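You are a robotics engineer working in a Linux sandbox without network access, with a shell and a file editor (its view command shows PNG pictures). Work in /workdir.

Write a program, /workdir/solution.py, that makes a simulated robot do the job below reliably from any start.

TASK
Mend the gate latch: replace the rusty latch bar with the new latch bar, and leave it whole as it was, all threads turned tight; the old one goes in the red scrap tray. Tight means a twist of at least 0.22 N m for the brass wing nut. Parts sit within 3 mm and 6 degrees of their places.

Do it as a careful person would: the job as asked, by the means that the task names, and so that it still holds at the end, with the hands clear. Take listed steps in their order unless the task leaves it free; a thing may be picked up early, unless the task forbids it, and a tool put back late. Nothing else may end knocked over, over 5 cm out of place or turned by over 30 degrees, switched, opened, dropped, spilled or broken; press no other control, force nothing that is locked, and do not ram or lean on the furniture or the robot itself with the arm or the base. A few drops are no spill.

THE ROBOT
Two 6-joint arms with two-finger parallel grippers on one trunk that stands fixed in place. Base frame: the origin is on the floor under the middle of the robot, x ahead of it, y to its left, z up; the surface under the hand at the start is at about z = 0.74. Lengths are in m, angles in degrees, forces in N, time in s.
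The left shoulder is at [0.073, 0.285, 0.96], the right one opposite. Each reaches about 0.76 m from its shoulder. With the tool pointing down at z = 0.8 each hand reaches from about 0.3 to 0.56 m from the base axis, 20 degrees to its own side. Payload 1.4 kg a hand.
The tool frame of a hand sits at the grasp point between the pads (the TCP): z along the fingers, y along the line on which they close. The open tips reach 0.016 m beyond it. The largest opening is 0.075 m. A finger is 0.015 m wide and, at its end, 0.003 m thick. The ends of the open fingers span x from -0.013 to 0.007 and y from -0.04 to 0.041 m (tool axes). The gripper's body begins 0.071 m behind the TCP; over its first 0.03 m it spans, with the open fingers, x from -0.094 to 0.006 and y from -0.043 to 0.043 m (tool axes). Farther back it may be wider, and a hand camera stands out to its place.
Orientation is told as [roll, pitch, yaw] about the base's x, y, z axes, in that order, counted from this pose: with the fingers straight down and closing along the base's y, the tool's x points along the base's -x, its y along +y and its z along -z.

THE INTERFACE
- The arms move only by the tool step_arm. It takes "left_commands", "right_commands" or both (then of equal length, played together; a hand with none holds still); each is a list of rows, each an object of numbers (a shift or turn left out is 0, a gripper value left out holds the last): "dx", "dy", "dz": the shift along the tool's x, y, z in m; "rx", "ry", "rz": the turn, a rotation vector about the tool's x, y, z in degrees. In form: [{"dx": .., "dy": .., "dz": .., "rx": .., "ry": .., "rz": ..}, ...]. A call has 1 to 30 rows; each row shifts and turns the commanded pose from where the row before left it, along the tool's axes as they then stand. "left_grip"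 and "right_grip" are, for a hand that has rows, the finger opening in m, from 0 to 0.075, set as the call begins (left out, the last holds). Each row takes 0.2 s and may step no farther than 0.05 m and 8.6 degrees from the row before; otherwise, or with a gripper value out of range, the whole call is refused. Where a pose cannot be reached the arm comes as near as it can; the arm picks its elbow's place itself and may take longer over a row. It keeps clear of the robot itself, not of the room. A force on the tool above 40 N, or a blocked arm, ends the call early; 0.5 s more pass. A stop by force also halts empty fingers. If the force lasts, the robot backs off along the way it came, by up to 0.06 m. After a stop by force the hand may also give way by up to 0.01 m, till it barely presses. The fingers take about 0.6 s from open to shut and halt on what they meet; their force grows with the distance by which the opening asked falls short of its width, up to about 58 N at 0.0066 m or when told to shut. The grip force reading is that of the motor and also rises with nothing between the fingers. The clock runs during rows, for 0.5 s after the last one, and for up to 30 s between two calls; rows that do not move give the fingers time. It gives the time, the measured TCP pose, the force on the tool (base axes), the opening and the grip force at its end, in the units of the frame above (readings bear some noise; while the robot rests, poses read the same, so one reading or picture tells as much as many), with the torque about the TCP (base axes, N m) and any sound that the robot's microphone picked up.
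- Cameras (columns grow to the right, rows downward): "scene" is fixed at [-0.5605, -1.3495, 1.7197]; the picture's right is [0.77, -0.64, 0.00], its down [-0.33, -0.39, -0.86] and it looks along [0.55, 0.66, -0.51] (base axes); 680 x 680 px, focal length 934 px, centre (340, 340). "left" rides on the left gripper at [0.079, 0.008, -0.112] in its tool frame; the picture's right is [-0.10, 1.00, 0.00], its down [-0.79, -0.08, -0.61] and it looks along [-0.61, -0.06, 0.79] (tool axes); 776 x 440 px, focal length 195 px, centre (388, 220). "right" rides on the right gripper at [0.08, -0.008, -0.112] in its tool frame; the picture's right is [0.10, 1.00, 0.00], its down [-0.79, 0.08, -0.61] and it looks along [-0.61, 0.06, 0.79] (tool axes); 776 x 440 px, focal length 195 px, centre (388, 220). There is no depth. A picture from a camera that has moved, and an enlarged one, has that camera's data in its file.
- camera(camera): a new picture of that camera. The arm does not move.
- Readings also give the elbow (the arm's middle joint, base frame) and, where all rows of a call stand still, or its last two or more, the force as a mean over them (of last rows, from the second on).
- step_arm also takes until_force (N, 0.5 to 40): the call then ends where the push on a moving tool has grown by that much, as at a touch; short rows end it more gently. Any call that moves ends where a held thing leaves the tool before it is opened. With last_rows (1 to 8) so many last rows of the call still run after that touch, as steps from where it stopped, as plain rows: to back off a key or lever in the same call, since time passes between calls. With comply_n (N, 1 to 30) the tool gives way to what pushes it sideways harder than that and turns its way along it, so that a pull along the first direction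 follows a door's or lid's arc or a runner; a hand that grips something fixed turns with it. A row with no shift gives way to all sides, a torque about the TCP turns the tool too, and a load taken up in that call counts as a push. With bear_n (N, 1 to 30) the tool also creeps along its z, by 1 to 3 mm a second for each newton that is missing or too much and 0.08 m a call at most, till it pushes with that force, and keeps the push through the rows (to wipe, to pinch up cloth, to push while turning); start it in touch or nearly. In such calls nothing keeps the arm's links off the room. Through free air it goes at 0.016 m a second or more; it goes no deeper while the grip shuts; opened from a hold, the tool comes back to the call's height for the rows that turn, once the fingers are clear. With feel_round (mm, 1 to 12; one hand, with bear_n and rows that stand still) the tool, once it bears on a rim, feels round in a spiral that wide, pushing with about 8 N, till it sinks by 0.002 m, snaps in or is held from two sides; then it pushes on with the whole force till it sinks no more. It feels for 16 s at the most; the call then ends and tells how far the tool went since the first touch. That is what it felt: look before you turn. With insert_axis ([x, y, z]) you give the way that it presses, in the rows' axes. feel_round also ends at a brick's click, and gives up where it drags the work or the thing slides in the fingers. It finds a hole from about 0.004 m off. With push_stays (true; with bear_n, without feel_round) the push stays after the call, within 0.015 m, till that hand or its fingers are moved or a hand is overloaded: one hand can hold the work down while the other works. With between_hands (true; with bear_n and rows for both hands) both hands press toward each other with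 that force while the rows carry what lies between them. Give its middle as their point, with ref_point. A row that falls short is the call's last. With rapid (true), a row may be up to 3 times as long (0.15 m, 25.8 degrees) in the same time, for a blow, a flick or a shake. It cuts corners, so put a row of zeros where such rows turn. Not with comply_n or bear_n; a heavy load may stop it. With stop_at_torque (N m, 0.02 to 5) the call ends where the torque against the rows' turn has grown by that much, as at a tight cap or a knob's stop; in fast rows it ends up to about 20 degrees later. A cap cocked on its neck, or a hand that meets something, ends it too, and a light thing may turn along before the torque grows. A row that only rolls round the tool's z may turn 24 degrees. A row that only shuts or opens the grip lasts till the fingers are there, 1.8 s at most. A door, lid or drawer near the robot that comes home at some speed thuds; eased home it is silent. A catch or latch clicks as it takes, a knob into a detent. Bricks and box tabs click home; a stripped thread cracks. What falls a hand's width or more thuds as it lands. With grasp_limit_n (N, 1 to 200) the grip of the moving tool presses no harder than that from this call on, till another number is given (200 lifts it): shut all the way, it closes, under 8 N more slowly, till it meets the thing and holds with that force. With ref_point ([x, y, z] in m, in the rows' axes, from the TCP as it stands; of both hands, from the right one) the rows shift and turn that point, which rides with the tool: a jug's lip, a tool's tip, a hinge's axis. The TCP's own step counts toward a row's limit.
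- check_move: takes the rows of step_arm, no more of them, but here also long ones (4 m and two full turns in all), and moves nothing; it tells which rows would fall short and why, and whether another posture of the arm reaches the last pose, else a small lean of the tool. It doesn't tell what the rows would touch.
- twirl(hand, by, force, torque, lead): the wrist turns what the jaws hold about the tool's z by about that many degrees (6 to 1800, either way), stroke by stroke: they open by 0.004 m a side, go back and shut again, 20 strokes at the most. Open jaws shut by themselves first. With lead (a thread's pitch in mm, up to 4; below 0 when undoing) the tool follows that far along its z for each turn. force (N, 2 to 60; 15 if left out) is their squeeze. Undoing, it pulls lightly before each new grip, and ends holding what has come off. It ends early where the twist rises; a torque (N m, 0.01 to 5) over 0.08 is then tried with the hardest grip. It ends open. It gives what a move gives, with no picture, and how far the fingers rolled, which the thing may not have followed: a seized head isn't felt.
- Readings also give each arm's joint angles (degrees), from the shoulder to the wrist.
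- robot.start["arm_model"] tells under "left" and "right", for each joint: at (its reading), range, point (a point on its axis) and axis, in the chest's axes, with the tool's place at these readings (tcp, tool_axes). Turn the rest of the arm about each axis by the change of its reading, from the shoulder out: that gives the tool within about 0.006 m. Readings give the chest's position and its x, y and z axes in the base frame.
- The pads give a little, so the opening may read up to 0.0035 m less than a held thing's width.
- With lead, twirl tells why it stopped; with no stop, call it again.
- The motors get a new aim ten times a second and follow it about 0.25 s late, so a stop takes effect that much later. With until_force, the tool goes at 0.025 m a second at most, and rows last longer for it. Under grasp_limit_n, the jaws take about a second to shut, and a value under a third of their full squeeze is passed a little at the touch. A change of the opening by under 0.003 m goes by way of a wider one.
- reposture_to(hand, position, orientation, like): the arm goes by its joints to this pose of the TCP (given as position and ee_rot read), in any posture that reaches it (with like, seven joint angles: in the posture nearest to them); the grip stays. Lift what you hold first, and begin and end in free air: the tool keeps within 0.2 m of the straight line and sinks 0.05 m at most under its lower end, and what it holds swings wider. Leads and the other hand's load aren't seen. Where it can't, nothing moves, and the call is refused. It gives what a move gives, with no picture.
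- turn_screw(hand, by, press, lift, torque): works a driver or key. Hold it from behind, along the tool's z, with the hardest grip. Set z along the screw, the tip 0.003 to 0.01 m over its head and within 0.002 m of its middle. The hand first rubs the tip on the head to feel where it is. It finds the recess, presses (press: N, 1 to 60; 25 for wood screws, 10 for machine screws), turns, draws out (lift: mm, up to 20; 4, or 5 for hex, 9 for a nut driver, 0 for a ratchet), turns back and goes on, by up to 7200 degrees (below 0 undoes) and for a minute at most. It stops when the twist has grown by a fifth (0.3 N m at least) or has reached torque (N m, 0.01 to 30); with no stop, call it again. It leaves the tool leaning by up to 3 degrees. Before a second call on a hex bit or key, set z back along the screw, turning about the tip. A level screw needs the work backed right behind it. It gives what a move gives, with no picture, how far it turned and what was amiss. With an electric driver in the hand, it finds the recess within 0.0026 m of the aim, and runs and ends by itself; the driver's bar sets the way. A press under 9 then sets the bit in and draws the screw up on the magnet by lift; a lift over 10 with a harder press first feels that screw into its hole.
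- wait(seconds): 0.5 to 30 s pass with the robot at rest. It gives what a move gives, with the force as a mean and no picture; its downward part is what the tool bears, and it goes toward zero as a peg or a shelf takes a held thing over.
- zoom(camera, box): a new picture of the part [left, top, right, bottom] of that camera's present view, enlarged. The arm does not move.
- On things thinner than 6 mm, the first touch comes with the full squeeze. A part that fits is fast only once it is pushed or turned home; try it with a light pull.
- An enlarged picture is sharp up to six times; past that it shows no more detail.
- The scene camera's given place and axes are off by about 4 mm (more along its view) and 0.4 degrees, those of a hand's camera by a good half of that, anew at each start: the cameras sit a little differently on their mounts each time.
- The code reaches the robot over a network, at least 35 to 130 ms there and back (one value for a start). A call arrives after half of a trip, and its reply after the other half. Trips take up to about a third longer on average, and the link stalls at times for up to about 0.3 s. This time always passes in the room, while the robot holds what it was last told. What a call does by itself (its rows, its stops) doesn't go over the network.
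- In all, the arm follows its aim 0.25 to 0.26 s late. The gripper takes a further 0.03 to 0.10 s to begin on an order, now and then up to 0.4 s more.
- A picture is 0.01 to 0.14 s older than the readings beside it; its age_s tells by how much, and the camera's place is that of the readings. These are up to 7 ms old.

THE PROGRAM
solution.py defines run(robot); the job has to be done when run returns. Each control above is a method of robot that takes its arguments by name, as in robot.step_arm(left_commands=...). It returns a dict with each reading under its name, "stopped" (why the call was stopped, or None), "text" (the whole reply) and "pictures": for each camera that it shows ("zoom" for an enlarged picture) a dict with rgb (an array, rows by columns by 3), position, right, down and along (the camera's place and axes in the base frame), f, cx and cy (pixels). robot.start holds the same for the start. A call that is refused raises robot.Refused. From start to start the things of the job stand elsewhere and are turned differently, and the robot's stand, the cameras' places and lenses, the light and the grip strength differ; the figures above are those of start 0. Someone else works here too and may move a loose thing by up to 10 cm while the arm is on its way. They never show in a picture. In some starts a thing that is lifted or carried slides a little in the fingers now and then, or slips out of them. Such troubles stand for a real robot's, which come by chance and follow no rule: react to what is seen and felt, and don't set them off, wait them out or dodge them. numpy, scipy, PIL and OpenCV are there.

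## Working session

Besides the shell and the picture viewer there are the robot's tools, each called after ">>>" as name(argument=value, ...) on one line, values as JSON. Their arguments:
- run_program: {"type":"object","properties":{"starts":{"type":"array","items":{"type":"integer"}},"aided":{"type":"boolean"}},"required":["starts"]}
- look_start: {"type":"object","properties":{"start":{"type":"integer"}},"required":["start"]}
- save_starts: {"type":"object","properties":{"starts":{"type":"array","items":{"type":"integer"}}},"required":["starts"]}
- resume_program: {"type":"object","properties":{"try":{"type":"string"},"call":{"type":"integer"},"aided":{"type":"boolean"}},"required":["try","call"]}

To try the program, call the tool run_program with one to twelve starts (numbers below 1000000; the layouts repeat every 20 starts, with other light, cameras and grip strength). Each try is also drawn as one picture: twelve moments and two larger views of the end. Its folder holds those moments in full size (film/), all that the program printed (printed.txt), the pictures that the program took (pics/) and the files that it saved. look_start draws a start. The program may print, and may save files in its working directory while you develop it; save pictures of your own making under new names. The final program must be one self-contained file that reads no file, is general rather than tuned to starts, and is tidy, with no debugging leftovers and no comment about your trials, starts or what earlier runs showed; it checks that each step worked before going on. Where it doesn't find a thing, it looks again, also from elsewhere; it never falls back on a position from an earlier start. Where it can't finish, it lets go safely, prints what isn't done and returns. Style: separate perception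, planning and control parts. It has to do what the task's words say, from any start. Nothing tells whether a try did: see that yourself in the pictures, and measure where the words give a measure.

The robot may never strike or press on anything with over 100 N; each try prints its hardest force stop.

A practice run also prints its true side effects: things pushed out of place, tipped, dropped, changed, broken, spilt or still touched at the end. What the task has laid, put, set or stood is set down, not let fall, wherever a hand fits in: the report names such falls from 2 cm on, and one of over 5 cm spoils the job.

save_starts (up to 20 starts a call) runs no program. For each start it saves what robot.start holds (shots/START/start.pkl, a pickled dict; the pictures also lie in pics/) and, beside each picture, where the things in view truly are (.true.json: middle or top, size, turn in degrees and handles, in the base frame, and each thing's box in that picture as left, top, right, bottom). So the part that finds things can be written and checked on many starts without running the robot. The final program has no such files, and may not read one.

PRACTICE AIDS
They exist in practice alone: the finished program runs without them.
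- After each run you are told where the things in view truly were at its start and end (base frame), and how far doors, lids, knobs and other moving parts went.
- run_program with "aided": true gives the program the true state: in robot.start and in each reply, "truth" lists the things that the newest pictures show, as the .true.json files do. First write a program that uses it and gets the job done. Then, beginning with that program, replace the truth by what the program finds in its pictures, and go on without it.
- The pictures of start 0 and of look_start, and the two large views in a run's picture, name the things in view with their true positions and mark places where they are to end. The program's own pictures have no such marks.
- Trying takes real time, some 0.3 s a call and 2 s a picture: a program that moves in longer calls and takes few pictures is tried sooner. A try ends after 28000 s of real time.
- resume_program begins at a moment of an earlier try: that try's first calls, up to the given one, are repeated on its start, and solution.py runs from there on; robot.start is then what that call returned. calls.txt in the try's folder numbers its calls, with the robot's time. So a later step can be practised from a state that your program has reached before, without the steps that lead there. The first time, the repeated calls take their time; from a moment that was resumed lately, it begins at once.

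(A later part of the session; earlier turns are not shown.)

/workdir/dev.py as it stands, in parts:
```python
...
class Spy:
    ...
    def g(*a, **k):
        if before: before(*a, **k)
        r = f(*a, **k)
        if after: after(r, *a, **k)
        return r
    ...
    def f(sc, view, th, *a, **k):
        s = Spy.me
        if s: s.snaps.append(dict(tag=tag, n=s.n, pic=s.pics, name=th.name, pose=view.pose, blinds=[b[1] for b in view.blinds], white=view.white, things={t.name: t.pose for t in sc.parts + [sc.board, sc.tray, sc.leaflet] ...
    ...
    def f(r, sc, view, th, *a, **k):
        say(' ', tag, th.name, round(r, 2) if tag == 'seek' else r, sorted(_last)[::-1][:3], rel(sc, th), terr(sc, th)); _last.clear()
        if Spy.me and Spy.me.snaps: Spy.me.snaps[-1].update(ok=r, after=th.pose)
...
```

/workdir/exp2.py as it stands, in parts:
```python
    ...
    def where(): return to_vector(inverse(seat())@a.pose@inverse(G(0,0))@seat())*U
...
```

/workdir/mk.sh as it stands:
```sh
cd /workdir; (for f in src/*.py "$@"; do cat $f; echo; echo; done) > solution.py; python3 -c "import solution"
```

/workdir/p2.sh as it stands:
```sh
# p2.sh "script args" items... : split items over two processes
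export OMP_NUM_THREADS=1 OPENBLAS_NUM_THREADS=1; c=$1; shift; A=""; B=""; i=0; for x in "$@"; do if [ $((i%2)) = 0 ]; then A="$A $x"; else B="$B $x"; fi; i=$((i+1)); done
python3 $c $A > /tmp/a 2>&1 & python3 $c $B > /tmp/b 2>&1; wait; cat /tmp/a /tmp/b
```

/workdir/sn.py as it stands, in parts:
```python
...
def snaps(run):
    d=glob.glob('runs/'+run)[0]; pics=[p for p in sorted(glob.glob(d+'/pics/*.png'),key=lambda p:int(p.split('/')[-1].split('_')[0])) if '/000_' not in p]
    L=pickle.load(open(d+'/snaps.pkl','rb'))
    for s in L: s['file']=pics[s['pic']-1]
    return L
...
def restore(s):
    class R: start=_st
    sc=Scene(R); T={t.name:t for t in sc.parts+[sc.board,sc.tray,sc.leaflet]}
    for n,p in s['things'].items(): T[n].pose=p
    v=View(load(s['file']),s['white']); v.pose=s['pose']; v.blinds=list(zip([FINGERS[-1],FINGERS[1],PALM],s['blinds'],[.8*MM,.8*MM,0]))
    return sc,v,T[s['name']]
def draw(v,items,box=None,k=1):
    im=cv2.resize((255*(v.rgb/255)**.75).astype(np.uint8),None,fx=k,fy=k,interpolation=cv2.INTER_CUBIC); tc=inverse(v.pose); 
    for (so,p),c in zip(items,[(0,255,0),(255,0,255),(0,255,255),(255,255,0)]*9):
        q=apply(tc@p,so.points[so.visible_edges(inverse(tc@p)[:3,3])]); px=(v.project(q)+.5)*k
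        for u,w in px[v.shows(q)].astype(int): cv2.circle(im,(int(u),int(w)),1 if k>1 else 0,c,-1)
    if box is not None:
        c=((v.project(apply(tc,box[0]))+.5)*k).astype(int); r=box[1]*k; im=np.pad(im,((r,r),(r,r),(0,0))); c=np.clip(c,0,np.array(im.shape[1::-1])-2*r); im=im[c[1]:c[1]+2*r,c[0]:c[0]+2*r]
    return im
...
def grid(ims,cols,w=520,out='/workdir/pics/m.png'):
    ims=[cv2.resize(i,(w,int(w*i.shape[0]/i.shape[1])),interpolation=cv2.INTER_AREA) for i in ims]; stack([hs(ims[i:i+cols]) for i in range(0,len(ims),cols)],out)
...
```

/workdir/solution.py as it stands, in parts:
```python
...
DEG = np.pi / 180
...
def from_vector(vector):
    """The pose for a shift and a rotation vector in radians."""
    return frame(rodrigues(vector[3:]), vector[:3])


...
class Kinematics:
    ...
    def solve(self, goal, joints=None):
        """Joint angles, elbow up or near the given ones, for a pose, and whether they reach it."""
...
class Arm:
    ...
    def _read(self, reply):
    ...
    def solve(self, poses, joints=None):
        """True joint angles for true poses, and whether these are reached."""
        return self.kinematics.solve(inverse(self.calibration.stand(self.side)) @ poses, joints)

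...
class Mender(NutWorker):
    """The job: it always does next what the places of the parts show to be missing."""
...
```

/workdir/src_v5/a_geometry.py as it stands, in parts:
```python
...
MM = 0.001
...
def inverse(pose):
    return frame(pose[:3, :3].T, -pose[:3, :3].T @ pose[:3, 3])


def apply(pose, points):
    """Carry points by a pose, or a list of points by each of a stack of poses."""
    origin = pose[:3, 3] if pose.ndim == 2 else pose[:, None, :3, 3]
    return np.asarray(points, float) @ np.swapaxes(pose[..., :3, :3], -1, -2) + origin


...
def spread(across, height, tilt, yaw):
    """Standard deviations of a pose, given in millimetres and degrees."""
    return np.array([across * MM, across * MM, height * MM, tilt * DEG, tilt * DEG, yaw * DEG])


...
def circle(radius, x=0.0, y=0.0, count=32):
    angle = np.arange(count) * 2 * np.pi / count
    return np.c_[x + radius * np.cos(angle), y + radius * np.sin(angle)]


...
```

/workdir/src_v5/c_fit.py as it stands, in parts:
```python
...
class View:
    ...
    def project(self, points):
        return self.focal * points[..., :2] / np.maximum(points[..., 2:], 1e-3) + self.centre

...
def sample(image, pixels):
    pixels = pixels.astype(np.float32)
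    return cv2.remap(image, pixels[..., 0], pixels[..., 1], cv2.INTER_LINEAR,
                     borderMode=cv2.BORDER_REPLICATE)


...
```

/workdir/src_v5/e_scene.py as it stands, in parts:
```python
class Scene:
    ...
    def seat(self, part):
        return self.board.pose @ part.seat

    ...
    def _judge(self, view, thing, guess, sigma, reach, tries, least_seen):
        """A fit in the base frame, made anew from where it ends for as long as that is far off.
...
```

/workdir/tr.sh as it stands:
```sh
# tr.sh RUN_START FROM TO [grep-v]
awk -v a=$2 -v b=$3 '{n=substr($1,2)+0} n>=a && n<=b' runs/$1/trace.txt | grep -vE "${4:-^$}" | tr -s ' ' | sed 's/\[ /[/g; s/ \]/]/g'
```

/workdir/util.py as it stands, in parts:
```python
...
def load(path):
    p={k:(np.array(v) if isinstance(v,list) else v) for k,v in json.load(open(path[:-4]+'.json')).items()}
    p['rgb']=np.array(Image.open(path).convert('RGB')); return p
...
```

```bash
cd /workdir; sh tr.sh 016_start87 100 135 "align" | cut -c1-170; echo; sh tr.sh 016_start89 380 412 "align" | cut -c1-190
```

```text
[100 173s] arm r 1 at [437.4 -28.3 814.1 -0. 0. -68.8] off [-0.6 -0.8 -2.7 0. 0. -0.7] o34.4 F [0.4 0.5 -0.5] T0.04
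[101 176s] arm r 13 at [438.5 -28.3 816.2 -0.1 -0.4 112.] off [-0.6 2. -1.3 0.4 0. -0.1] o34.4 F [3.5 5.1 0.4] T-0.11
[102 177s] arm r 1 at [438.3 -28.6 815.8 -0.1 -0.1 112.] off [-0.9 1.7 -1.6 0.2 -0. -0.] o46.5 F [0.9 2.4 -0.4] T-0.01
[103 180s] arm r 13 at [437.8 -28.9 815.9 -0.5 0. -67.8] off [-0.2 -1.3 -1.5 -0.2 0.5 0.2] o46.5 F [3. 2.2 -0.3] T0.03
[104 180s] measure pivot wing nut True [(0.94, 129)] [0.2 0.1 5.5 0.6 132.5] err[1.7 -1.2 -1.1] yaw-0.9 tilt0
[105 181s] arm r 1 at [438.2 -28.7 815.7 -0.5 0. -67.9] off [0.2 -1.1 -1.8 -0.2 0.5 -0.] o34.4 F [1.5 1. -0.2] T0.05
[106 184s] arm r 12 at [439.5 -29.1 818. -0.1 0.1 111.2] off [0.4 1.3 -0.2 -0.1 -0.1 -0.8] o34.4 F [4.3 5.1 0.] T-0.08
[107 185s] arm r 1 at [439.2 -28.8 817.4 0. 0.2 111.9] off [0.1 1.6 -0.7 -0.2 -0. -0.1] o46.5 F [2.3 2.6 -0.4] T-0.05
[108 188s] arm r 13 at [437.3 -28.8 815.2 -0.5 -0.1 -67.8] off [-0.7 -1.2 -2.9 -0.2 0.4 0.1] o46.5 F [-1.3 -0.6 -0.6] T0.07
[109 188s] measure pivot wing nut True [(0.96, 129)] [0. -0. 6.1 0.6 -48.1] err[1.5 -0.9 -1.4] yaw-0.4 tilt0
[110 189s] arm r 1 at [438.5 -29.7 816.1 -0.3 -0.2 -68.9] off [0.6 -2.2 -2. -0.3 0.3 -0.4] o46.5 F [3.9 1. -0.2] T0.04
[111 190s] arm r 1 at [437.4 -28.1 816. -0.3 0.1 -68.3] off [-0.5 -0.6 -2.1 -0. 0.3 0.1] o46.5 F [0.6 1. -1.3] T-0.01
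[112 191s] arm r 1 at [438.2 -27.5 816.6 0. 0.1 -68.2] off [0.3 -0. -1.5 0.1 -0. 0.2] o34.4 F [3.9 1. -1.1] T-0.01
[113 194s] arm r 13 at [438.6 -28.5 818. 0.2 -0.4 112.1] off [-0.4 1.9 -0.8 0.3 0.3 -0.] o34.4 F [5.3 3.3 0.7] T0.02
[114 196s] arm r 1 at [437.1 -30. 816.4 0.4 -0.3 112.2] off [-1.9 0.3 -2.4 0.1 0.5 0.1] o46.5 F [2. 1.5 0.1] T-0.05
[115 199s] arm r 13 at [437.5 -27.4 816.2 -0.6 0.1 -68.] off [-0.4 0.2 -2.5 -0.1 0.5 0.] o46.5 F [4.9 3.5 -1.1] T0.02
[116 199s] measure pivot wing nut True [(0.95, 129)] [0.2 0.5 6.5 0.4 132.] err[1.9 -1.4 -1.1] yaw-0.3 tilt0
[117 200s] arm r 1 at [437.2 -28.4 816.4 -0.4 -0.3 -68.4] off [-0.7 -0.9 -2.2 -0.4 0.3 -0.1] o46.5 F [4.5 1.9 -1.2] T0.01
[118 200s] arm r 1 at [437.4 -27.7 816.8 -0.2 -0. -68.3] off [-0.6 -0.2 -1.8 -0.1 0.2 -0.] o46.5 F [3.4 1.9 -0.8] T-0.06
[119 201s] arm r 1 at [437.6 -27.7 816.9 -0.1 -0. -68.4] off [-0.4 -0.1 -1.7 -0.1 0.1 -0.] o34.4 F [2.9 2. -0.6] T0.00
[120 205s] arm r 13 at [434.3 -16.8 818.1 -0.3 -2.7 112.7] off [-4.8 13.6 -1.1 2.6 0.7 0.7] o3.4 F [-1.3 1.5 0.4] T-0.03
[120 205s] TROUBLE the fingers have slipped off the pivot wing nut
[120 205s] -- recover
[120 205s] -- let_go right
[121 205s] arm r 1 at [433.9 -14.6 818. -0.5 -2.9 112.8] off [-0.2 2.3 0.1 0.3 -0.1 0.] o3.4 F [0.9 0.5 0.3] T-0.02
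[122 206s] arm r 1 at [433.3 -15. 816.9 -0.4 -2.9 112.8] off [-0.8 1.9 -1. 0.3 0. 0.] o15.4 F [2.1 2.9 -0.2] T-0.03
[123 208s] arm r 4 at [432.4 -16.1 847.3 0.1 -2.6 112.8] off [-1.7 0.8 -2.6 -0.1 0.3 0.1] o15.4 F [-2.7 -1. -1.9] T0.03
[123 208s] == find pivot wing nut
[124 211s] arm r 12 at [437.6 -29.4 898.1 -0.4 0.3 -0.] off [-0.9 -0.4 -1.9 -0.4 0.3 -0.] o75.0 F [3.8 3.2 1.2] T0.03
[125 211s] seek pivot wing nut 0.93 [(0.93, 133), (0.93, 133), (0.92, 133)] [-0.5 0.3 6.4 0.9 -135.8] err[-0. 1. -1.1] yaw0.7 tilt0
[125 211s] == unscrew pivot wing nut
[125 211s] turning right -8 180 38 226 c0.5
[126 214s] arm r 1 at [434.8 -29.5 895.3 -0.8 0.9 0.3] off [-3.7 -0.6 -4.7 -0.8 0.8 0.3] o45.9 F [4. 3.5 1.5] T0.03
[127 216s] arm r 5 at [438.2 -29.7 851.2 0.7 -8.5 23.5] off [2.2 0.7 0.3 -0.1 0.2 -0.1] o45.9 F [3.9 2.7 -0.5] T-0.04
[128 216s] measure pivot wing nut True [(0.96, 129)] [-0.4 0. 6.7 0.6 -135.8] err[-0.1 0.9 -0.9] yaw0.7 tilt0
[129 218s] arm r 5 at [434.4 -31.3 820.9 0.7 -8.4 23.7] off [-1.7 -0.8 1.7 0.3 -0.2 0.1] o45.9 F [0.6 0.3 1.6] T0.03
[130 218s] measure pivot wing nut True [(0.95, 126)] [-0.3 -0.1 6.8 0.4 -135.8] err[-0.1 1. -0.7] yaw0.6 tilt0
[131 219s] arm r 1 at [434.6 -31.2 819.6 0.4 -7.9 23.7] off [-1.5 -0.8 0.3 -0.1 -0. 0.1] o45.9 F [-0.8 -0.7 0.] T0.03
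[132 220s] arm r 1 at [435.4 -30.7 819.5 0.4 -8. 23.7] off [-0.7 -0.3 0.2 -0. -0.1 0.1] o45.9 F [-5.7 -4.2 -0.2] T0.00
[133 221s] arm r 1 at [436.1 -30.5 819.6 0.3 -7.7 23.6] off [-0. -0.1 0.3 -0.2 0.1 0.] o34.7 F [2. 0.8 2.7] T0.06
[134 223s] arm r 7 at [439.7 -32.6 819.4 0.1 -7.9 116.1] off [-0.5 -0.5 -0.2 -0.2 0.1 0.1] o34.7 F [-1.4 -1. -1.] T0.01
[135 225s] arm r 1 at [439.5 -32.7 819.3 0.1 -7.9 116.2] off [-0.7 -0.5 -0.3 -0.2 0.1 0.2] o45.6 F [3.6 1.8 -0.7] T-0.03

[380 554s] arm r 6 at [261.6 -277.2 785.3 -0.4 0.7 8.4] off [-0.7 -0.6 3.2 0.2 0.4 0.] o17.2 F [-1.7 -1.1 6.2] T0.00
[380 554s] -- let_go right
[381 555s] arm r 1 at [261.3 -277.3 786. -0.4 0.8 8.5] off [-0.3 -0.1 0.7 -0. 0.1 0.1] o17.2 F [-1. 0.9 -1.] T-0.03
[382 556s] arm r 1 at [261.7 -277.4 786.1 -0.2 0.7 8.5] off [0.1 -0.2 0.7 0.2 0.1 0.1] o29.3 F [-0.5 0.5 -1.4] T-0.03
[383 558s] arm r 4 at [262.5 -277.3 817.4 -0.3 0.4 8.6] off [0.9 -0.1 0.1 0.2 -0.2 0.1] o29.3 F [0.1 -0.4 -1.1] T0.00
[384 558s] measure strap True [(0.96, 180)] [90.8 -0.9 -17.7 0.5 0.2] err[-1.4 -1.4 0.3] yaw-0.4 tilt0
[384 558s] turning right 8 90 34 130 c2.7
[384 558s] == lay_aside rosette
[384 558s] -- grab rosette 
[384 558s] transfer right [0. 16. -14.1] [0. 16. 30.9] c2.0
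[385 562s] arm r 11 at [227.5 -8. 836.9 0.2 15.6 -13.8] off [0.8 0.7 1. 0.1 -0.5 0.2] o47.2 F [0.6 0.2 1.4] T-0.01
[386 562s] measure rosette True [(0.7, 126)] [0.9 2.8 -6.4 4.2 0.3] err[1.5 -1.7 -6.4] yaw0.7 tilt0
[386 562s] transfer right [-4.3 15.4 75.1] [0. 16. 30.9] c2.7
[387 565s] arm r 10 at [225.1 -9. 826. -4. 16.3 75.2] off [-1.7 -2.2 -3.5 -0.8 0.5 0.1] o47.2 F [0. -0.4 0.] T-0.03
[388 565s] measure rosette False [(0.66, 126)] [0.9 2.8 -6.4 4.2 0.3] err[1.5 -1.7 -6.4] yaw0.7 tilt0
[388 565s] TROUBLE the rosette is not where it was
[388 565s] -- recover
[388 565s] -- let_go right
[389 566s] arm r 1 at [224.4 -9. 822.6 -4. 16.3 75.3] off [-0.3 -0.4 -2. 0. 0.1 0.1] o47.2 F [0.7 -1. 0.1] T-0.02
[390 567s] arm r 1 at [224.4 -9. 822.6 -4. 16.3 75.3] off [-0.3 -0.4 -2. 0. 0.1 0.1] o59.2 F [-0.1 -2.1 -0.2] T0.04
[391 569s] arm r 4 at [224.6 -8.5 855.3 -4. 16.3 75.5] off [-0.2 0.1 -1.3 -0. 0.1 0.2] o59.2 F [-0.4 -0.9 -1.] T0.00
[391 569s] == find rosette
[392 571s] arm r 9 at [253.3 -8.6 901.4 0.2 -0.1 0.] off [0.7 0. 1.4 0.2 -0.1 0.] o75.0 F [3.3 4.2 1.2] T0.04
[393 571s] seek rosette 0.85 [(0.85, 95), (0.82, 139), (0.82, 138)] [0.5 0.3 0. 5.4 -0.6] err[-0.7 -1.3 -0.] yaw-0.2 tilt0
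[393 571s] turning right 8 90 34 130 c2.7
[393 571s] == lay_aside rosette
[393 571s] -- grab rosette 
[393 571s] transfer right [-5.3 14.3 -16.1] [0. 16. 30.9] c2.0
[394 575s] arm r 1 at [253. -9.1 900.1 0.1 -0.1 -0.3] off [0.5 -0.4 0.1 0.1 -0.1 -0.3] o47.0 F [1.6 3.2 -0.1] T0.01
[395 576s] arm r 4 at [227. -7.5 837.2 -5.3 14.1 -16.3] off [-0.1 -0.1 1.3 -0.1 -0.2 -0.2] o47.0 F [-1.9 -1.9 1.3] T-0.06
[396 576s] measure rosette True [(0.75, 139)] [1. 0.6 -1.4 5. -1.6] err[-0.3 -1.6 -1.4] yaw-1.2 tilt0
[397 578s] arm r 5 at [228.9 -7.9 803.5 -5. 14.5 -17.1] off [1.4 -0. 0.9 -0. -0.3 -0.1] o47.0 F [0.1 1.3 1.] T0.00
[398 578s] measure rosette False [(0.69, 136)] [1. 0.6 -1.4 5. -1.6] err[-0.4 -1.7 -1.4] yaw-1.2 tilt0
[398 578s] TROUBLE the rosette is not between the fingers
[398 578s] -- recover
[398 578s] -- let_go right
[399 579s] arm r 1 at [229.7 -7.9 803.5 -5. 14.7 -17.4] off [0.6 -0.1 0. -0.1 0. -0.2] o47.0 F [-0.4 -0.3 -0.9] T0.00
[400 580s] arm r 1 at [229.7 -7.9 803.4 -5. 14.6 -17.4] off [0.6 -0.2 -0.1 -0.1 0. -0.2] o58.9 F [-0.9 -1.2 0.3] T-0.04
[401 582s] arm r 4 at [230. -8.5 834.6 -5.1 14.8 -17.5] off [0.9 -0.7 -0.9 -0.2 0.2 -0.3] o58.9 F [-0.6 -0.1 -1.3] T-0.01
[401 582s] == find rosette
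[402 583s] arm r 4 at [251.8 -6.5 900.7 0.4 -0.2 -0.1] off [1.1 2.2 0.7 0.4 -0.2 -0.1] o75.0 F [-1. -1.6 -1.] T-0.04
[403 583s] seek rosette 0.82 [(0.82, 132), (0.82, 132), (0.82, 132)] [0.2 0. 0. 1.4 0.3] err[-0.8 -1.4 -0.] yaw0.7 tilt0
[404 583s] seek rosette 0.92 [(0.98, 86), (0.96, 138), (0.92, 141)] [0.8 0.2 0. 3.3 -1.3] err[-0.5 -1.8 -0.] yaw-0.9 tilt0
[404 583s] turning right 8 90 34 130 c2.7
[404 583s] == lay_aside rosette
[404 583s] -- grab rosette 
[404 583s] transfer right [-1. 19.2 29.3] [0. 16. 30.9] c2.1
[405 588s] arm r 1 at [249.7 -7.7 901.2 -0. -0.1 0.1] off [-1. 0.9 1.2 -0. -0.1 0.1] o47.0 F [-0.1 0.2 -1.6] T-0.01
[406 590s] arm r 5 at [228.1 -5.7 837.3 -1. 18.9 29.4] off [0.4 1.5 1.5 0.1 -0.2 0.1] o47.0 F [0.3 -0.1 0.7] T-0.01
[407 590s] measure rosette True [(0.8, 133)] [-0. 0.5 -1.5 2.6 -1.4] err[-0.4 -1. -1.5] yaw-1.0 tilt0
[408 591s] arm r 5 at [226. -6.3 802.2 -1.2 18.1 29.2] off [-1.5 0.3 -0.2 0.1 -0.1 0.] o47.0 F [-1.5 -1.9 1.6] T0.00
[409 591s] measure rosette True [(0.73, 132)] [0. 1. -2. 3. -0.8] err[0.1 -1. -2.] yaw-0.4 tilt0
[410 592s] arm r 1 at [228. -5.7 801.7 -1.6 18.5 29.5] off [-0. 0.6 -0.1 0.2 0.1 -0.1] o47.0 F [-3.7 -4.5 0.8] T-0.01
[411 593s] arm r 1 at [228.2 -6.1 801.7 -1.7 18.5 29.6] off [0.2 0.2 -0.1 0.1 0. 0.] o34.4 F [-1.5 -1.6 0.4] T-0.03
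[411 593s] -- lift right
[412 595s] arm r 4 at [228.6 -5.1 817.6 -1.6 18.4 29.8] off [0.6 1.2 -0.9 0.3 0.1 0.1] o34.4 F [1.2 1.4 -1.9] T0.00
```

```bash
cd /workdir; cat > t52.py <<'EOF'
# per-run regression of (commanded - read) joints on last direction of motion
import pickle,glob,sys
from solution import *
np.set_printoptions(suppress=True, linewidth=200, precision=2)
for r in sys.argv[1:]:
  st=pickle.load(open(f'runs/{r}/start.pkl','rb')); L=pickle.load(open(f'runs/{r}/log.pkl','rb'))
  class R: start=st
  for s,a in Mender(R).arms.items():
    C=a.read_pose; X=[];Y=[]; qc=a.joints; d=np.zeros(6); Q=[]
    for i,(n,kw,o) in enumerate(L,1):
        if s+'_commands' in kw:
            Cs=[]
            for row in kw[s+'_commands']: C=C@from_vector(np.array(list(row.values()))*[1,1,1,DEG,DEG,DEG]); Cs.append(C)
            a._read(o)
            if o['stopped'] or 'reach' in o['text']: break
            if len(Cs)>3 and (a.opening>.04):
                q,_=a.kinematics.solve(np.array(Cs[-4:]),np.tile(a.joints,(4,1))); dq=np.diff(q,axis=0)/DEG
                d=np.where(np.all(dq>.02,0)&(dq.sum(0)>.5),1,0)-np.where(np.all(dq<-.02,0)&(dq.sum(0)<-.5),1,0)
                X.append(d); Y.append((q[-1]-a.joints)/DEG)
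    X=np.array(X);Y=np.array(Y)
    if len(X)<25: continue
    p=np.array([np.median(Y[X[:,j]>0,j]) for j in range(6)]); m=np.array([np.median(Y[X[:,j]<0,j]) for j in range(6)])
    print(r,s[0],len(X),'fric',(p-m)/2,'sag',(p+m)/2,'sd',np.array([np.r_[Y[X[:,j]>0,j]-p[j],Y[X[:,j]<0,j]-m[j]].std() for j in range(6)]))
EOF
sh p2.sh t52.py $(ls runs | grep -E '^016|012_start53') 2>&1 | grep fric
```

```text
012_start53 r 109 fric [0.17 0.75 0.41 0.18  nan 0.27] sag [ 0.04 -0.08 -0.13  0.02   nan -0.02] sd [0.06 0.21 0.28 0.23 0.11 0.14]
016_start82 r 113 fric [0.19 0.59 0.36 0.27  nan 0.26] sag [ 0.   -0.11 -0.02  0.02   nan -0.02] sd [0.09 0.19 0.23 0.23 0.14 0.19]
016_start86 r 111 fric [0.2  0.64 0.31 0.22  nan 0.25] sag [ 0.02 -0.05 -0.07  0.04   nan -0.04] sd [0.11 0.21 0.22 0.2   nan 0.16]
016_start88 r 112 fric [0.17 0.58 0.33 0.15  nan 0.22] sag [ 0.03  0.08 -0.09  0.04   nan  0.  ] sd [0.12 0.17 0.16 0.17  nan 0.17]
016_start90 r 72 fric [0.21 0.64 0.3  0.15  nan  nan] sag [-0.    0.04 -0.05  0.07   nan   nan] sd [0.14 0.23 0.19 0.2  0.11 0.19]
016_start94 r 111 fric [0.2  0.62 0.41 0.3   nan 0.24] sag [ 0.02 -0.13 -0.06  0.01   nan -0.01] sd [0.11 0.16 0.19 0.19 0.11 0.15]
016_start99 r 53 fric [ nan 0.7  0.37 0.18  nan  nan] sag [  nan -0.1  -0.09 -0.09   nan   nan] sd [0.   0.2  0.21 0.19  nan 0.15]
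016_start80 r 111 fric [0.19 0.73 0.33 0.31  nan 0.31] sag [ 0.03 -0.04  0.06 -0.04   nan -0.04] sd [0.09 0.19 0.2  0.19  nan 0.16]
016_start83 l 25 fric [ nan 0.67 0.36 0.49  nan  nan] sag [  nan -0.14 -0.03 -0.19   nan   nan] sd [0.21 0.18 0.2  0.49 0.11 0.21]
016_start83 r 29 fric [ nan 0.7  0.46 0.27  nan  nan] sag [  nan -0.08 -0.18  0.15   nan   nan] sd [ nan 0.19 0.31 0.23  nan 0.15]
016_start87 r 64 fric [ nan 0.77 0.58 0.34  nan  nan] sag [  nan -0.01 -0.23  0.09   nan   nan] sd [0.08 0.27 0.33 0.25  nan 0.15]
016_start89 r 142 fric [0.18 0.53 0.35 0.23 0.23 0.28] sag [ 0.09  0.06 -0.02  0.03  0.04  0.1 ] sd [0.1  0.17 0.16 0.16 0.1  0.16]
016_start92 r 137 fric [0.19 0.53 0.33 0.2  0.25 0.3 ] sag [ 0.01 -0.03 -0.02 -0.01 -0.01 -0.01] sd [0.11 0.18 0.18 0.18 0.1  0.17]
016_start95 r 112 fric [ nan 0.53 0.4  0.24  nan 0.32] sag [  nan -0.01 -0.14  0.04   nan  0.07] sd [0.09 0.24 0.2  0.2   nan 0.17]
```

```bash
cd /workdir; cat sn.py; cat src/c_fit.py
```

```text
import glob,pickle,sys,time
from solution import *
from util import load,stack,hs
np.set_printoptions(suppress=True, linewidth=200, precision=1)
def snaps(run):
    d=glob.glob('runs/'+run)[0]; pics=[p for p in sorted(glob.glob(d+'/pics/*.png'),key=lambda p:int(p.split('/')[-1].split('_')[0])) if '/000_' not in p]
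    L=pickle.load(open(d+'/snaps.pkl','rb'))
    for s in L: s['file']=pics[s['pic']-1]
    return L
_st=pickle.load(open('shots/0/start.pkl','rb'))
def restore(s):
    class R: start=_st
    sc=Scene(R); T={t.name:t for t in sc.parts+[sc.board,sc.tray,sc.leaflet]}
    for n,p in s['things'].items(): T[n].pose=p
    v=View(load(s['file']),s['white']); v.pose=s['pose']; v.blinds=list(zip([FINGERS[-1],FINGERS[1],PALM],s['blinds'],[.8*MM,.8*MM,0]))
    return sc,v,T[s['name']]
def draw(v,items,box=None,k=1):
    im=cv2.resize((255*(v.rgb/255)**.75).astype(np.uint8),None,fx=k,fy=k,interpolation=cv2.INTER_CUBIC); tc=inverse(v.pose); 
    for (so,p),c in zip(items,[(0,255,0),(255,0,255),(0,255,255),(255,255,0)]*9):
        q=apply(tc@p,so.points[so.visible_edges(inverse(tc@p)[:3,3])]); px=(v.project(q)+.5)*k
        for u,w in px[v.shows(q)].astype(int): cv2.circle(im,(int(u),int(w)),1 if k>1 else 0,c,-1)
    if box is not None:
        c=((v.project(apply(tc,box[0]))+.5)*k).astype(int); r=box[1]*k; im=np.pad(im,((r,r),(r,r),(0,0))); c=np.clip(c,0,np.array(im.shape[1::-1])-2*r); im=im[c[1]:c[1]+2*r,c[0]:c[0]+2*r]
    return im
def picat(run,n):
    d='runs/'+run; log=pickle.load(open(d+'/log.pkl','rb')); k=sum(l[0] in('zoom','camera') for l in log[:n])
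    return [p for p in sorted(glob.glob(d+'/pics/*.png'),key=lambda p:int(p.split('/')[-1].split('_')[0])) if '/000_' not in p][k-1]
def troubles(run,what=''):
    return [int(l.split()[0][1:]) for l in open(f'runs/{run}/trace.txt') if 'TROUBLE' in l and what in l]
def grid(ims,cols,w=520,out='/workdir/pics/m.png'):
    ims=[cv2.resize(i,(w,int(w*i.shape[0]/i.shape[1])),interpolation=cv2.INTER_AREA) for i in ims]; stack([hs(ims[i:i+cols]) for i in range(0,len(ims),cols)],out)
from util import truth
def trueboard(s):
    import json
    T=truth(s); c=np.array(T['latch board']['centre']); d=np.array(T['guide strap']['centre'])-T['iron rosette']['centre']
    return planar(c[0],c[1],TABLE,np.degrees(np.arctan2(d[1],d[0])))
# ======================================================================================
# Perception
# ======================================================================================


class View:
    """One picture. Its methods take points and poses in the camera's own frame."""

    DIRECTIONS = 8

    def __init__(self, picture, white=None):
        self.rgb = np.asarray(picture["rgb"], np.float32)
        self.focal = picture["f"]
        self.centre = np.array([picture["cx"], picture["cy"]]) - 0.5
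        axes = np.column_stack([picture[key] for key in ("right", "down", "along")])
        self.read_pose = frame(orthonormal(axes), picture["position"])
        self.pose = self.read_pose
        self.blinds = []
        self.white = self._bright_colour() if white is None else white
        self._blurred = {}

    def _bright_colour(self):
        brightness = self.rgb.mean(axis=2)
        low, high = np.percentile(brightness, (85, 97))
        return np.median(self.rgb[(brightness >= low) & (brightness <= high)], axis=0)

    def project(self, points):
        return self.focal * points[..., :2] / np.maximum(points[..., 2:], 1e-3) + self.centre

    def inside(self, pixels, border=3):
        size = np.array(self.rgb.shape[1::-1]) - 1
        return np.all((pixels >= border) & (pixels <= size - border), axis=-1)

    def shows(self, points, others=()):
        """Which points are in the picture and hidden neither by the hand nor by others."""
        seen = self.inside(self.project(points)) & (points[:, 2] > 0.02)
        bodies = self.blinds + [(solid, pose, 0.6 * MM) for solid, pose in others]
        for solid, pose, margin in bodies:
            back = inverse(pose)
            seen[seen] = ~solid.hides(back[:3, 3], apply(back, points[seen]), margin)
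        return seen

    def features(self, blur):
        """The blurred picture as brightness and two colour differences."""
        level = max(0, round(2 * np.log2(blur / 0.7)))
        if level not in self._blurred:
            smooth = cv2.GaussianBlur(self.rgb, (0, 0), 0.7 * 2 ** (level / 2))
            mix = np.array([[0.33, 0.34, 0.33], [1.0, -1.0, 0.0], [0.5, 0.5, -1.0]], np.float32)
            self._blurred[level] = smooth @ mix.T
        return self._blurred[level]

    def paint_map(self, paint):
        """For each pixel, from 0 to 1, how well it matches a colour."""
        logs = np.log((cv2.GaussianBlur(self.rgb, (0, 0), 1.2) + 8) / (self.white + 8))
        colour = np.dstack([-np.diff(logs, axis=2), logs.mean(axis=2)])
        excesses = [(colour - np.clip(colour, *np.transpose(ranges))) / (0.03, 0.025, 0.2)
                    for ranges in paint]
        return np.max([0.55 ** rank * np.exp(-np.sum(excess ** 2, axis=2))
                       for rank, excess in enumerate(excesses)], axis=0)

    def edge_maps(self, tolerance):
        """For each direction and pixel, how plain an edge runs across it within tolerance."""
        features = self.features(1.0)
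        by_row, by_column = np.gradient(features, axis=(0, 1)) / (features[..., :1] + 60)
        angles = np.arange(self.DIRECTIONS) * np.pi / self.DIRECTIONS
        across = np.array([np.linalg.norm(by_column * float(np.cos(a)) + by_row * float(np.sin(a)),
                                          axis=2) for a in angles])
        plain = np.clip((across - 2 * np.roll(across, len(angles) // 2, axis=0)) / 0.04 - 0.4, 0, 1)
        disc = cv2.getStructuringElement(cv2.MORPH_ELLIPSE, (2 * int(tolerance) + 1,) * 2)
        return np.array([cv2.GaussianBlur(cv2.dilate(layer, disc), (0, 0), 0.5 * tolerance)
                         for layer in plain])

    def blind_map(self, others):
        """The pixels on the picture's border, behind the hand or on other bodies."""
        height, width = self.rgb.shape[:2]
        pixels = np.dstack(np.meshgrid(np.arange(2, width, 4), np.arange(2, height, 4)))
        rays = np.dstack([(pixels - self.centre) / self.focal, np.ones(pixels.shape[:2])])
        blind = ~self.shows(rays.reshape(-1, 3), others).reshape(rays.shape[:2])
        return blind.repeat(4, axis=0).repeat(4, axis=1)[:height, :width]

    def cells(self, points):
        """Row and column of the pixels nearest to some points."""
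        last = np.array(self.rgb.shape[1::-1]) - 1
        pixels = np.clip(self.project(points) + 0.5, 0, last).astype(int)
        return pixels[..., 1], pixels[..., 0]


def sample(image, pixels):
    pixels = pixels.astype(np.float32)
    return cv2.remap(image, pixels[..., 0], pixels[..., 1], cv2.INTER_LINEAR,
                     borderMode=cv2.BORDER_REPLICATE)


class EdgeMatches:
    """A solid's visible edge points in a view, each with the picture's edges near it."""

    CHOICES = 4

    def __init__(self, view, solid, pose, others, reach):
        self.view = view
        index = solid.visible_edges(inverse(pose)[:3, 3])
        self.index = index[view.shows(apply(pose, solid.points[index]), others)]
        self.points = solid.points[self.index]
        if len(self.points) < 8:
            self.points = self.points[:0]
            return
        seen = apply(pose, self.points)
        self.pixels = view.project(seen)
        ahead = apply(pose, self.points + 0.1 * MM * solid.tangents[self.index])
        along = unit(view.project(ahead) - self.pixels)
        self.normals = np.c_[-along[:, 1], along[:, 0]]
        self.scale = view.focal / seen[:, 2]
        self.step = np.maximum(0.5, reach * self.scale / 12)
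        self.offsets, self.strength = self._scan(along)

    def _scan(self, along):
        ticks = np.arange(-14, 15) * self.step[:, None]
        line = self.pixels[:, None] + ticks[..., None] * self.normals[:, None]
        aside = np.maximum(1.5, self.step)[:, None, None]
        blur = 0.6 * np.median(self.step)
        image = self.view.features(blur)
        before, middle, after = (sample(image, line + side * aside * along[:, None])
                                 for side in (-1, 0, 1))
        profile = (before + middle + after) / 3
        across = np.linalg.norm(profile[:, 2:] - profile[:, :-2], axis=2) / self.step[:, None]
        lengthwise = np.linalg.norm((after - before) / aside, axis=2)[:, 1:-1]
        left, peak, right = across[:, :-2], across[:, 1:-1], across[:, 2:]
        is_edge = (peak > left) & (peak >= right) & (peak > 1.8 * lengthwise[:, 1:-1])
        contrast = is_edge * peak * max(1.0, blur) / (profile[:, 2:-2, 0] + 60)
        fine = 0.5 * (left - right) / np.minimum(left - 2 * peak + right, -1e-9)
        places = ticks[:, 2:-2] + np.clip(fine, -1, 1) * self.step[:, None]
        best = np.argsort(-contrast, axis=1)[:, :self.CHOICES]
        contrast = np.take_along_axis(contrast, best, axis=1)
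        strength = contrast ** 3 / (contrast ** 3 + 0.04 ** 3)
        strength *= np.sqrt(contrast / (contrast[:, :1] + 1e-9))
        return np.take_along_axis(places, best, axis=1), strength

    def linearise(self, pose, tolerance):
        """Gaps in metres to the likeliest edges, their weights, and their slopes by the pose."""
        seen = apply(pose, self.points)
        moved = np.sum((self.view.project(seen) - self.pixels) * self.normals, axis=1)
        gaps = self.offsets - moved[:, None]
        width = np.maximum(tolerance * self.scale, 0.7)[:, None]
        likely = self.strength * np.exp(-0.5 * (gaps / width) ** 2)
        choice = np.arange(len(gaps)), likely.argmax(axis=1)
        deeper = -np.sum(self.normals * seen[:, :2], axis=1) / seen[:, 2]
        slope = np.c_[self.normals, deeper] @ pose[:3, :3]
        return gaps[choice] / self.scale, likely[choice], np.c_[slope, np.cross(self.points, slope)]


@dataclass
class Fit:
    """A measured pose, the share of count edge points that were found, and its certainty."""

    pose: np.ndarray
    support: float = 0.0
    count: int = 0
    information: np.ndarray = None
    paint: float = 0.0


def fit_from(pose, view, solid, guess, sigma, reach, others):
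    """Lay a solid's edges on those of the picture, seeking up to reach from the given pose."""
    prior = np.diag(sigma ** -2.0)
    stages = max(2, int(np.ceil(np.log2(reach / MM))) + 1)
    for span in np.geomspace(reach, 1.2 * MM, stages):
        matches = EdgeMatches(view, solid, pose, others, span)
        count = len(matches.points)
        if not count:
            return Fit(pose)
        noise = np.hypot(0.1 * MM, 0.3 / matches.scale) * np.sqrt(1 + count / 30)
        for tolerance in span * np.array([0.6, 0.5, 0.4, 0.3, 0.25, 0.25]):
            gaps, weights, slopes = matches.linearise(pose, tolerance)
            weighted = slopes.T * weights / noise ** 2
            information = weighted @ slopes
            pull = weighted @ gaps + prior @ to_vector(inverse(pose) @ guess)
            pose = pose @ from_vector(np.linalg.solve(information + prior, pull))
    return Fit(pose, float(np.mean(np.minimum(1.0, 2 * weights))), count, information)


def fit_solid(view, solid, guess, sigma, reach, others=(), tries=1, enough=0.93):
    """The best of some fits; guess and sigma tell what is known of the pose beforehand."""
    best = Fit(guess)
    for scatter in np.r_[np.zeros((1, 6)), np.random.default_rng(0).normal(size=(tries - 1, 6))]:
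        start = guess @ from_vector(0.7 * scatter * sigma)
        fit = fit_from(start, view, solid, guess, sigma, reach, others)
        best = max(best, fit, key=lambda f: f.support)
        if best.support >= enough:
            break
    return fit_from(best.pose, view, solid, guess, sigma, 1.6 * MM, others)


def paint_share(view, kind, pose, others=()):
    """How much of what is seen of a thing has the colour that it should have."""
    spots = apply(pose, np.array(kind.spots) * MM)
    spots = spots[view.shows(spots, others)]
    return view.paint_map(kind.paint)[view.cells(spots)].mean() if len(spots) else 0.0


def search(view, kind, places, count, known=()):
    """The poses, in the base frame and at one of the places each, that look most like a kind."""
    solid, step, to_camera = kind.solid, kind.coarseness * MM, inverse(view.pose)
    places = places[view.inside(view.project(apply(to_camera, places)), -60)]
    if not len(places):
        return []
    origins, middle = apply(to_camera, places), places.mean(axis=0)
    edges = view.edge_maps(max(1.0, 0.7 * step * view.focal / np.median(origins[:, 2])))
    paint, blind = view.paint_map(kind.paint), view.blind_map([(SHELF, to_camera), *known])
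    paint = np.array([paint, 1 - paint])
    paint[:, blind], edges[:, blind] = 0.35, 0.35
    outside = np.repeat([0, 1], [len(kind.spots), len(kind.beside)])
    centre = solid.middle * (1, 1, 0)
    swing = 1.3 * step / np.linalg.norm((solid.points - centre)[:, :2], axis=1).max() / DEG
    found = []
    for rest in kind.rests:
        for yaw in np.arange(*(kind.yaws or (0, 360 if tilt_of(rest) else kind.symmetry)), swing):
            lying = turn(z=yaw) @ rest @ shift(*-centre)
            seen = frame(to_camera[:3, :3], 0.0) @ lying
            spots = apply(seen, np.array([*kind.spots, *kind.beside]) * MM)
            colour = paint[(outside,) + view.cells(origins[:, None] + spots)]
            if kind.beside:
                colour = np.minimum(*np.split(colour, 2, axis=1))
            colour = colour.mean(axis=1)
            likely = np.argsort(-colour)[:max(100, min(1500, np.sum(colour > 0.6)))]
            likely = likely[colour[likely] > 0.38]
            index = solid.visible_edges(apply(inverse(lying), view.pose[:3, 3] - middle))
            if not len(likely) or not len(index):
                continue
            index = index[::len(index) // 60 + 1]
            points = origins[likely, None] + apply(seen, solid.points[index])
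            normals = np.cross(points, apply(frame(seen[:3, :3], 0.0), solid.tangents[index]))
            direction = np.arctan2(normals[..., 1], normals[..., 0]) * len(edges) / np.pi
            layer = np.round(direction).astype(int) % len(edges)
            score = (edges[(layer,) + view.cells(points)].mean(axis=1)
                     + (2.0 if kind.beside else 0.5) * colour[likely])
            found += [(score[best], places[likely[best]], lying) for best in np.argsort(-score)[:8]]
    poses = []
    for _, place, lying in sorted(found, key=lambda entry: -entry[0]):
        pose = shift(*place) @ lying
        if all(apart(pose, other, solid.extremes) > 3 * step for other in poses):
            poses.append(pose)
        if len(poses) == count:
            break
    return poses
```

```bash
cd /workdir; cat > t53.py <<'EOF'
from sn import *
S=[s for s in snaps('016_start89') if s['n'] in (386,388,396,398,407,409)]
ims=[]
for s in S:
    sc,v,th=restore(s); ims.append(draw(v,[(th.kind.solid,sc.seat(th)),(th.kind.solid,s['after'])],(sc.seat(th)[:3,3],130),2))
    th.pose=sc.seat(th); f=sc._judge(v,th,th.pose,spread(1,.3,.3,2),1.5*MM,1,.25); print(s['n'],f.support,f.count,v.rgb.shape)
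grid(ims,3)
EOF
python3 t53.py
```

```text
386 0.7906409743771117 140 (440, 776, 3)
388 0.6493190306921512 141 (440, 776, 3)
396 0.7403062016308212 139 (440, 776, 3)
398 0.7563095602358553 139 (440, 776, 3)
407 0.8391279084514188 138 (440, 776, 3)
409 0.8402526018782063 138 (440, 776, 3)
```

View /workdir/pics/m.png

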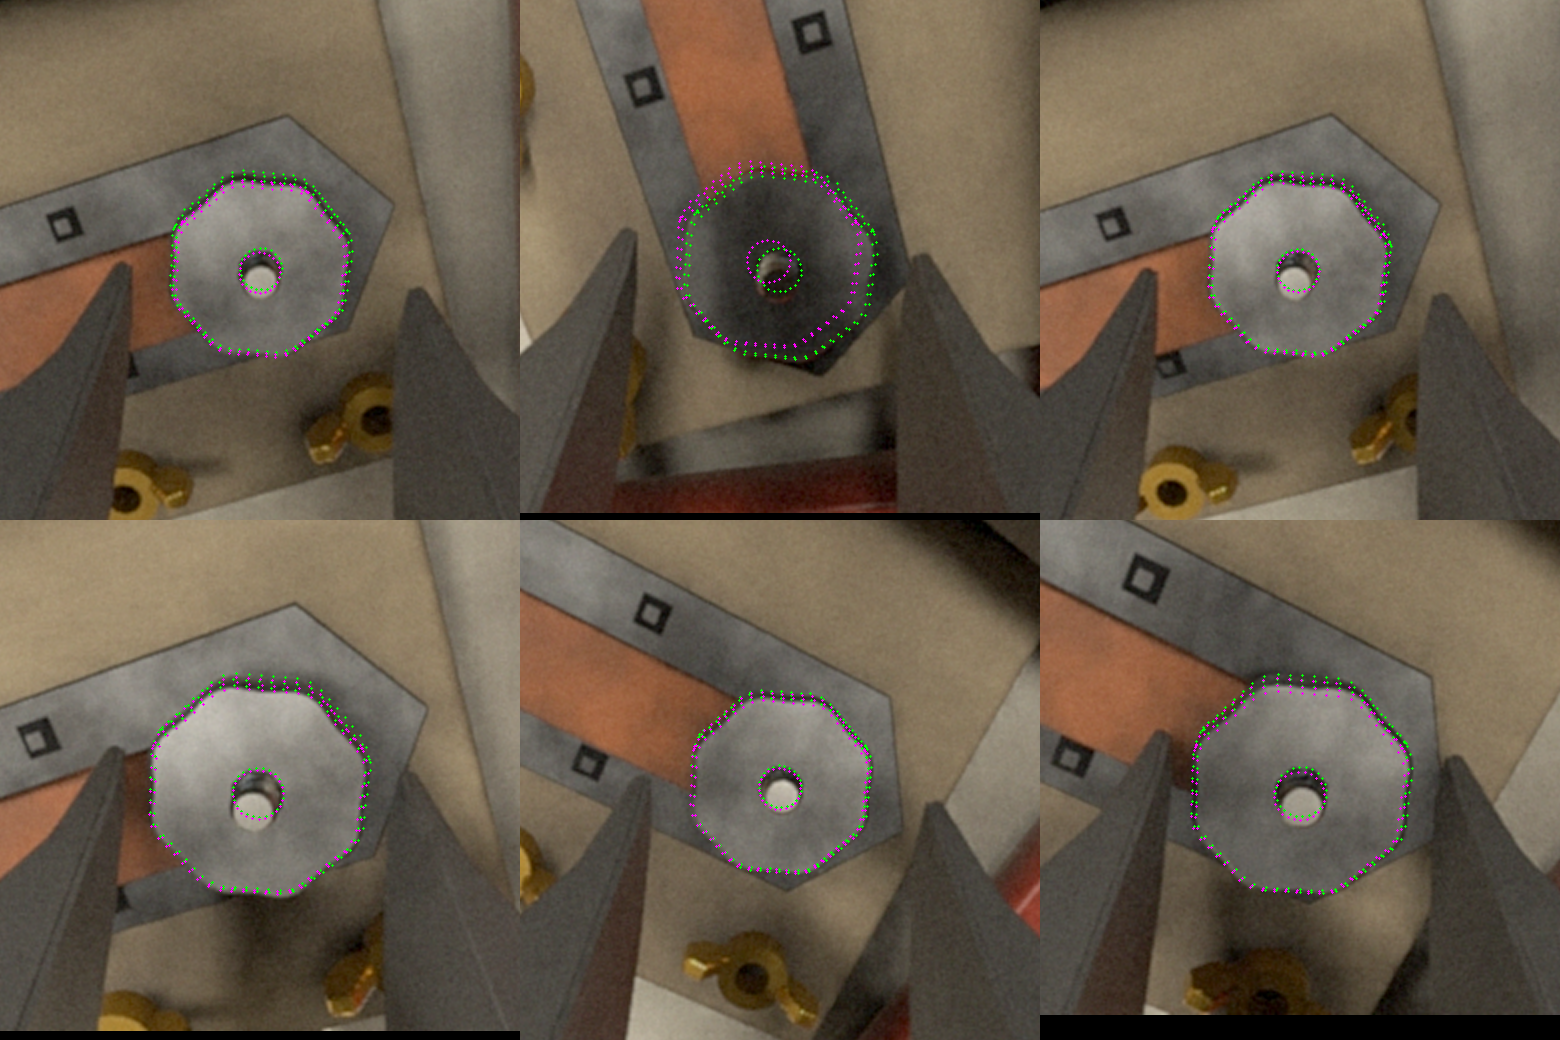

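```bash
cd /workdir; cat > t54.py <<'EOF'
import glob,re,sys,numpy as np,collections
np.set_printoptions(suppress=True, linewidth=200, precision=2)
D=collections.defaultdict(list)
for f in sorted(sum((glob.glob(f'runs/{r}_*/trace.txt') for r in sys.argv[1:]),[])):
    for l in open(f):
        m=re.match(r'\[(\d+) .* measure (.*) (True|False) \[\(([\d.]+), (\d+)\)',l)
        if m: D[m[2].split()[-1] if 'nut' in m[2] else m[2]].append((float(m[4]),f[14:17].strip('/')+':'+m[1]))
for k,v in D.items(): print(k,len(v),np.percentile([x[0] for x in v],[0,2,10,50,90]),sorted(v)[:9])
EOF
python3 t54.py 016; cat > t55.py <<'EOF'
from sn import *
ims=[]
for r in ('016_start89','016_start82','016_start86'):
  S=[s for s in snaps(r) if s['name']=='rosette' and s['tag']=='measure' and s['ok']]
  for s in [s for s in S if s['after'][2,3]<.772][-1:]+S[1:2]:
    sc,v,th=restore(s); g=np.dstack(np.meshgrid(np.arange(-26,26,.1),np.arange(-26,26,.1),8))*MM
    px=v.project(apply(inverse(v.pose)@(s['after'] if s['after'][2,3]<.772 else sc.seat(th)),g.reshape(-1,3))).reshape(520,520,2); im=(255*(sample(v.rgb,px)/255)**.7).astype(np.uint8)
    for rr in (17,18,19.5):
        for a in np.arange(0,360,5)*DEG: cv2.circle(im,(int(260+rr*10*np.cos(a)),int(260+rr*10*np.sin(a))),0,(0,255,0),-1)
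    ims.append(im)
grid(ims,3)
EOF
python3 t55.py; sed -n '/^class Solid/,$p' src/a_geometry.py
```

```text
nut 1408 [0.33 0.83 0.87 0.93 0.97] [(0.33, '83:253'), (0.5, '83:157'), (0.79, '82:167'), (0.79, '86:666'), (0.8, '86:95'), (0.8, '89:544'), (0.8, '95:156'), (0.81, '86:160'), (0.82, '82:151')]
strap 198 [0.65 0.72 0.79 0.9  0.95] [(0.65, '86:779'), (0.68, '95:728'), (0.69, '82:774'), (0.71, '90:912'), (0.72, '89:526'), (0.72, '89:998'), (0.73, '87:843'), (0.74, '95:427'), (0.75, '80:760')]
rosette 208 [0.66 0.7  0.78 0.87 0.93] [(0.66, '89:388'), (0.67, '86:777'), (0.69, '82:772'), (0.69, '89:398'), (0.7, '89:386'), (0.71, '90:910'), (0.72, '82:435'), (0.72, '86:429'), (0.73, '83:966')]
rusty bar 76 [0.89 0.91 0.93 0.95 0.98] [(0.89, '82:335'), (0.9, '87:361'), (0.91, '82:344'), (0.92, '82:339'), (0.92, '87:368'), (0.92, '90:435'), (0.93, '80:338'), (0.93, '82:328'), (0.93, '82:333')]
new bar 148 [0.77 0.8  0.83 0.9  0.94] [(0.77, '83:577'), (0.79, '83:964'), (0.8, '82:376'), (0.8, '86:375'), (0.8, '89:450'), (0.81, '80:362'), (0.82, '82:433'), (0.82, '82:770'), (0.82, '86:427')]
class Solid:
    """A rigid body made of convex pieces (corners in mm), with points along its edges.

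    rims lists the mouths of its bores as (x, y, z, radius, facing up or down), and creases
    tells how many of the two creases of a bevel show in a picture."""

    def __init__(self, pieces, rims=(), spacing=2.0, creases=0):
        self.corners = [np.asarray(piece, float) * MM for piece in pieces]
        hulls = [ConvexHull(corners) for corners in self.corners]
        self.planes = [np.unique(hull.equations.round(7), axis=0) for hull in hulls]
        samples = np.array([s for hull in hulls for s in self._edges(hull, spacing * MM)])
        point, _, one, two = samples.transpose(1, 0, 2)
        probes = (one + two, one - two, two - one)
        filled = np.sum([self.distance(point + 0.1 * MM * unit(p)) < 0 for p in probes], axis=0)
        samples = list(samples[filled % 2 == 0]) + [s for rim in rims for s in self._rim(*rim)]
        self.points, self.tangents, self.face_a, self.face_b = np.array(samples).transpose(1, 0, 2)
        outer = np.minimum(np.abs(self.face_a[:, 2]), np.abs(self.face_b[:, 2])) < 0.1
        bend = np.sum(self.face_a * self.face_b, axis=1)
        self.sharp = bend < np.where(creases + outer >= 2, 0.75, 0.5)
        self.extremes = scattered(self.points, 40)
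        self.low, self.high = self.points.min(axis=0), self.points.max(axis=0)
        self.middle = (self.low + self.high) / 2

    @staticmethod
    def _edges(hull, spacing):
        for face, neighbours in enumerate(hull.neighbors):
            for corner, other in enumerate(neighbours):
                one, two = hull.equations[face, :3], hull.equations[other, :3]
                if other > face and one @ two < 0.9995:
                    start, end = hull.points[np.delete(hull.simplices[face], corner)]
                    count = max(1, round(np.linalg.norm(end - start) / spacing))
                    for share in (np.arange(count) + 0.5) / count:
                        yield start + share * (end - start), unit(end - start), one, two

    @staticmethod
    def _rim(x, y, z, radius, facing):
        for cos, sin in circle(1.0, count=24):
            point = np.array([x + radius * cos, y + radius * sin, z]) * MM
            yield np.array([point, (-sin, cos, 0), (0, 0, facing), (-cos, -sin, 0)])

    def distance(self, points):
        """How far points lie outside the body, at the least; negative inside it."""
        return np.min([(points @ p[:, :3].T + p[:, 3]).max(axis=-1) for p in self.planes], axis=0)

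    def hides(self, eye, points, margin=-0.05 * MM):
        """Which points lie behind the body, grown by margin, as seen from eye."""
        hidden = np.zeros(len(points), bool)
        rays = points - eye
        directions = unit(rays)
        for corners, planes in zip(self.corners, self.planes):
            middle = corners.mean(axis=0) - eye
            radius = np.linalg.norm(corners - eye - middle, axis=1).max() + abs(margin)
            near = np.flatnonzero(middle @ middle - (directions @ middle) ** 2 < radius ** 2)
            slope = rays[near] @ planes[:, :3].T + 1e-15
            crossing = (margin - planes[:, :3] @ eye - planes[:, 3]) / slope
            enters = np.where(slope < 0, crossing, 0.0).max(axis=1)
            leaves = np.where(slope > 0, crossing, 1.0).min(axis=1)
            hidden[near[enters < leaves]] = True
        return hidden

    def visible_edges(self, eye):
        """Indices of the points on contours and sharp creases that can be seen from eye."""
        sight = eye - self.points
        front_a = np.sum(sight * self.face_a, axis=1) > 0
        front_b = np.sum(sight * self.face_b, axis=1) > 0
        index = np.flatnonzero((front_a != front_b) | (front_a & self.sharp))
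        return index[~self.hides(eye, self.points[index])]


def circle(radius, x=0.0, y=0.0, count=32):
    angle = np.arange(count) * 2 * np.pi / count
    return np.c_[x + radius * np.cos(angle), y + radius * np.sin(angle)]


def mirrored(half):
    """The outline, symmetric about the x axis, of which half is the upper side."""
    return np.array(list(half) + [(x, -y) for x, y in reversed(half) if y], float)


def inset(outline, distance):
    sides = unit(np.roll(outline, -1, axis=0) - outline)
    inward = np.c_[-sides[:, 1], sides[:, 0]]
    inward *= np.sign(inward[0] @ (np.mean(outline, axis=0) - outline[0]))
    previous = np.roll(inward, 1, axis=0)
    mitre = (inward + previous) / (1 + np.sum(inward * previous, axis=1))[:, None]
    return outline + distance * mitre


def prism(outline, bottom, top, bevel=0.0):
    levels = [(outline, bottom + bevel), (outline, top - bevel)]
    if bevel:
        levels += [(inset(np.array(outline, float), bevel), z) for z in (bottom, top)]
    return [(x, y, z) for ring, z in levels for x, y in ring]


def lathe(profile, x=0.0, y=0.0):
    """A round piece about an upright axis, from (radius, height) pairs."""
    return [(u, v, z) for radius, z in profile for u, v in circle(radius, x, y)]


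def block(x0, x1, y0, y1, z0, z1):
    return list(itertools.product((x0, x1), (y0, y1), (z0, z1)))
```

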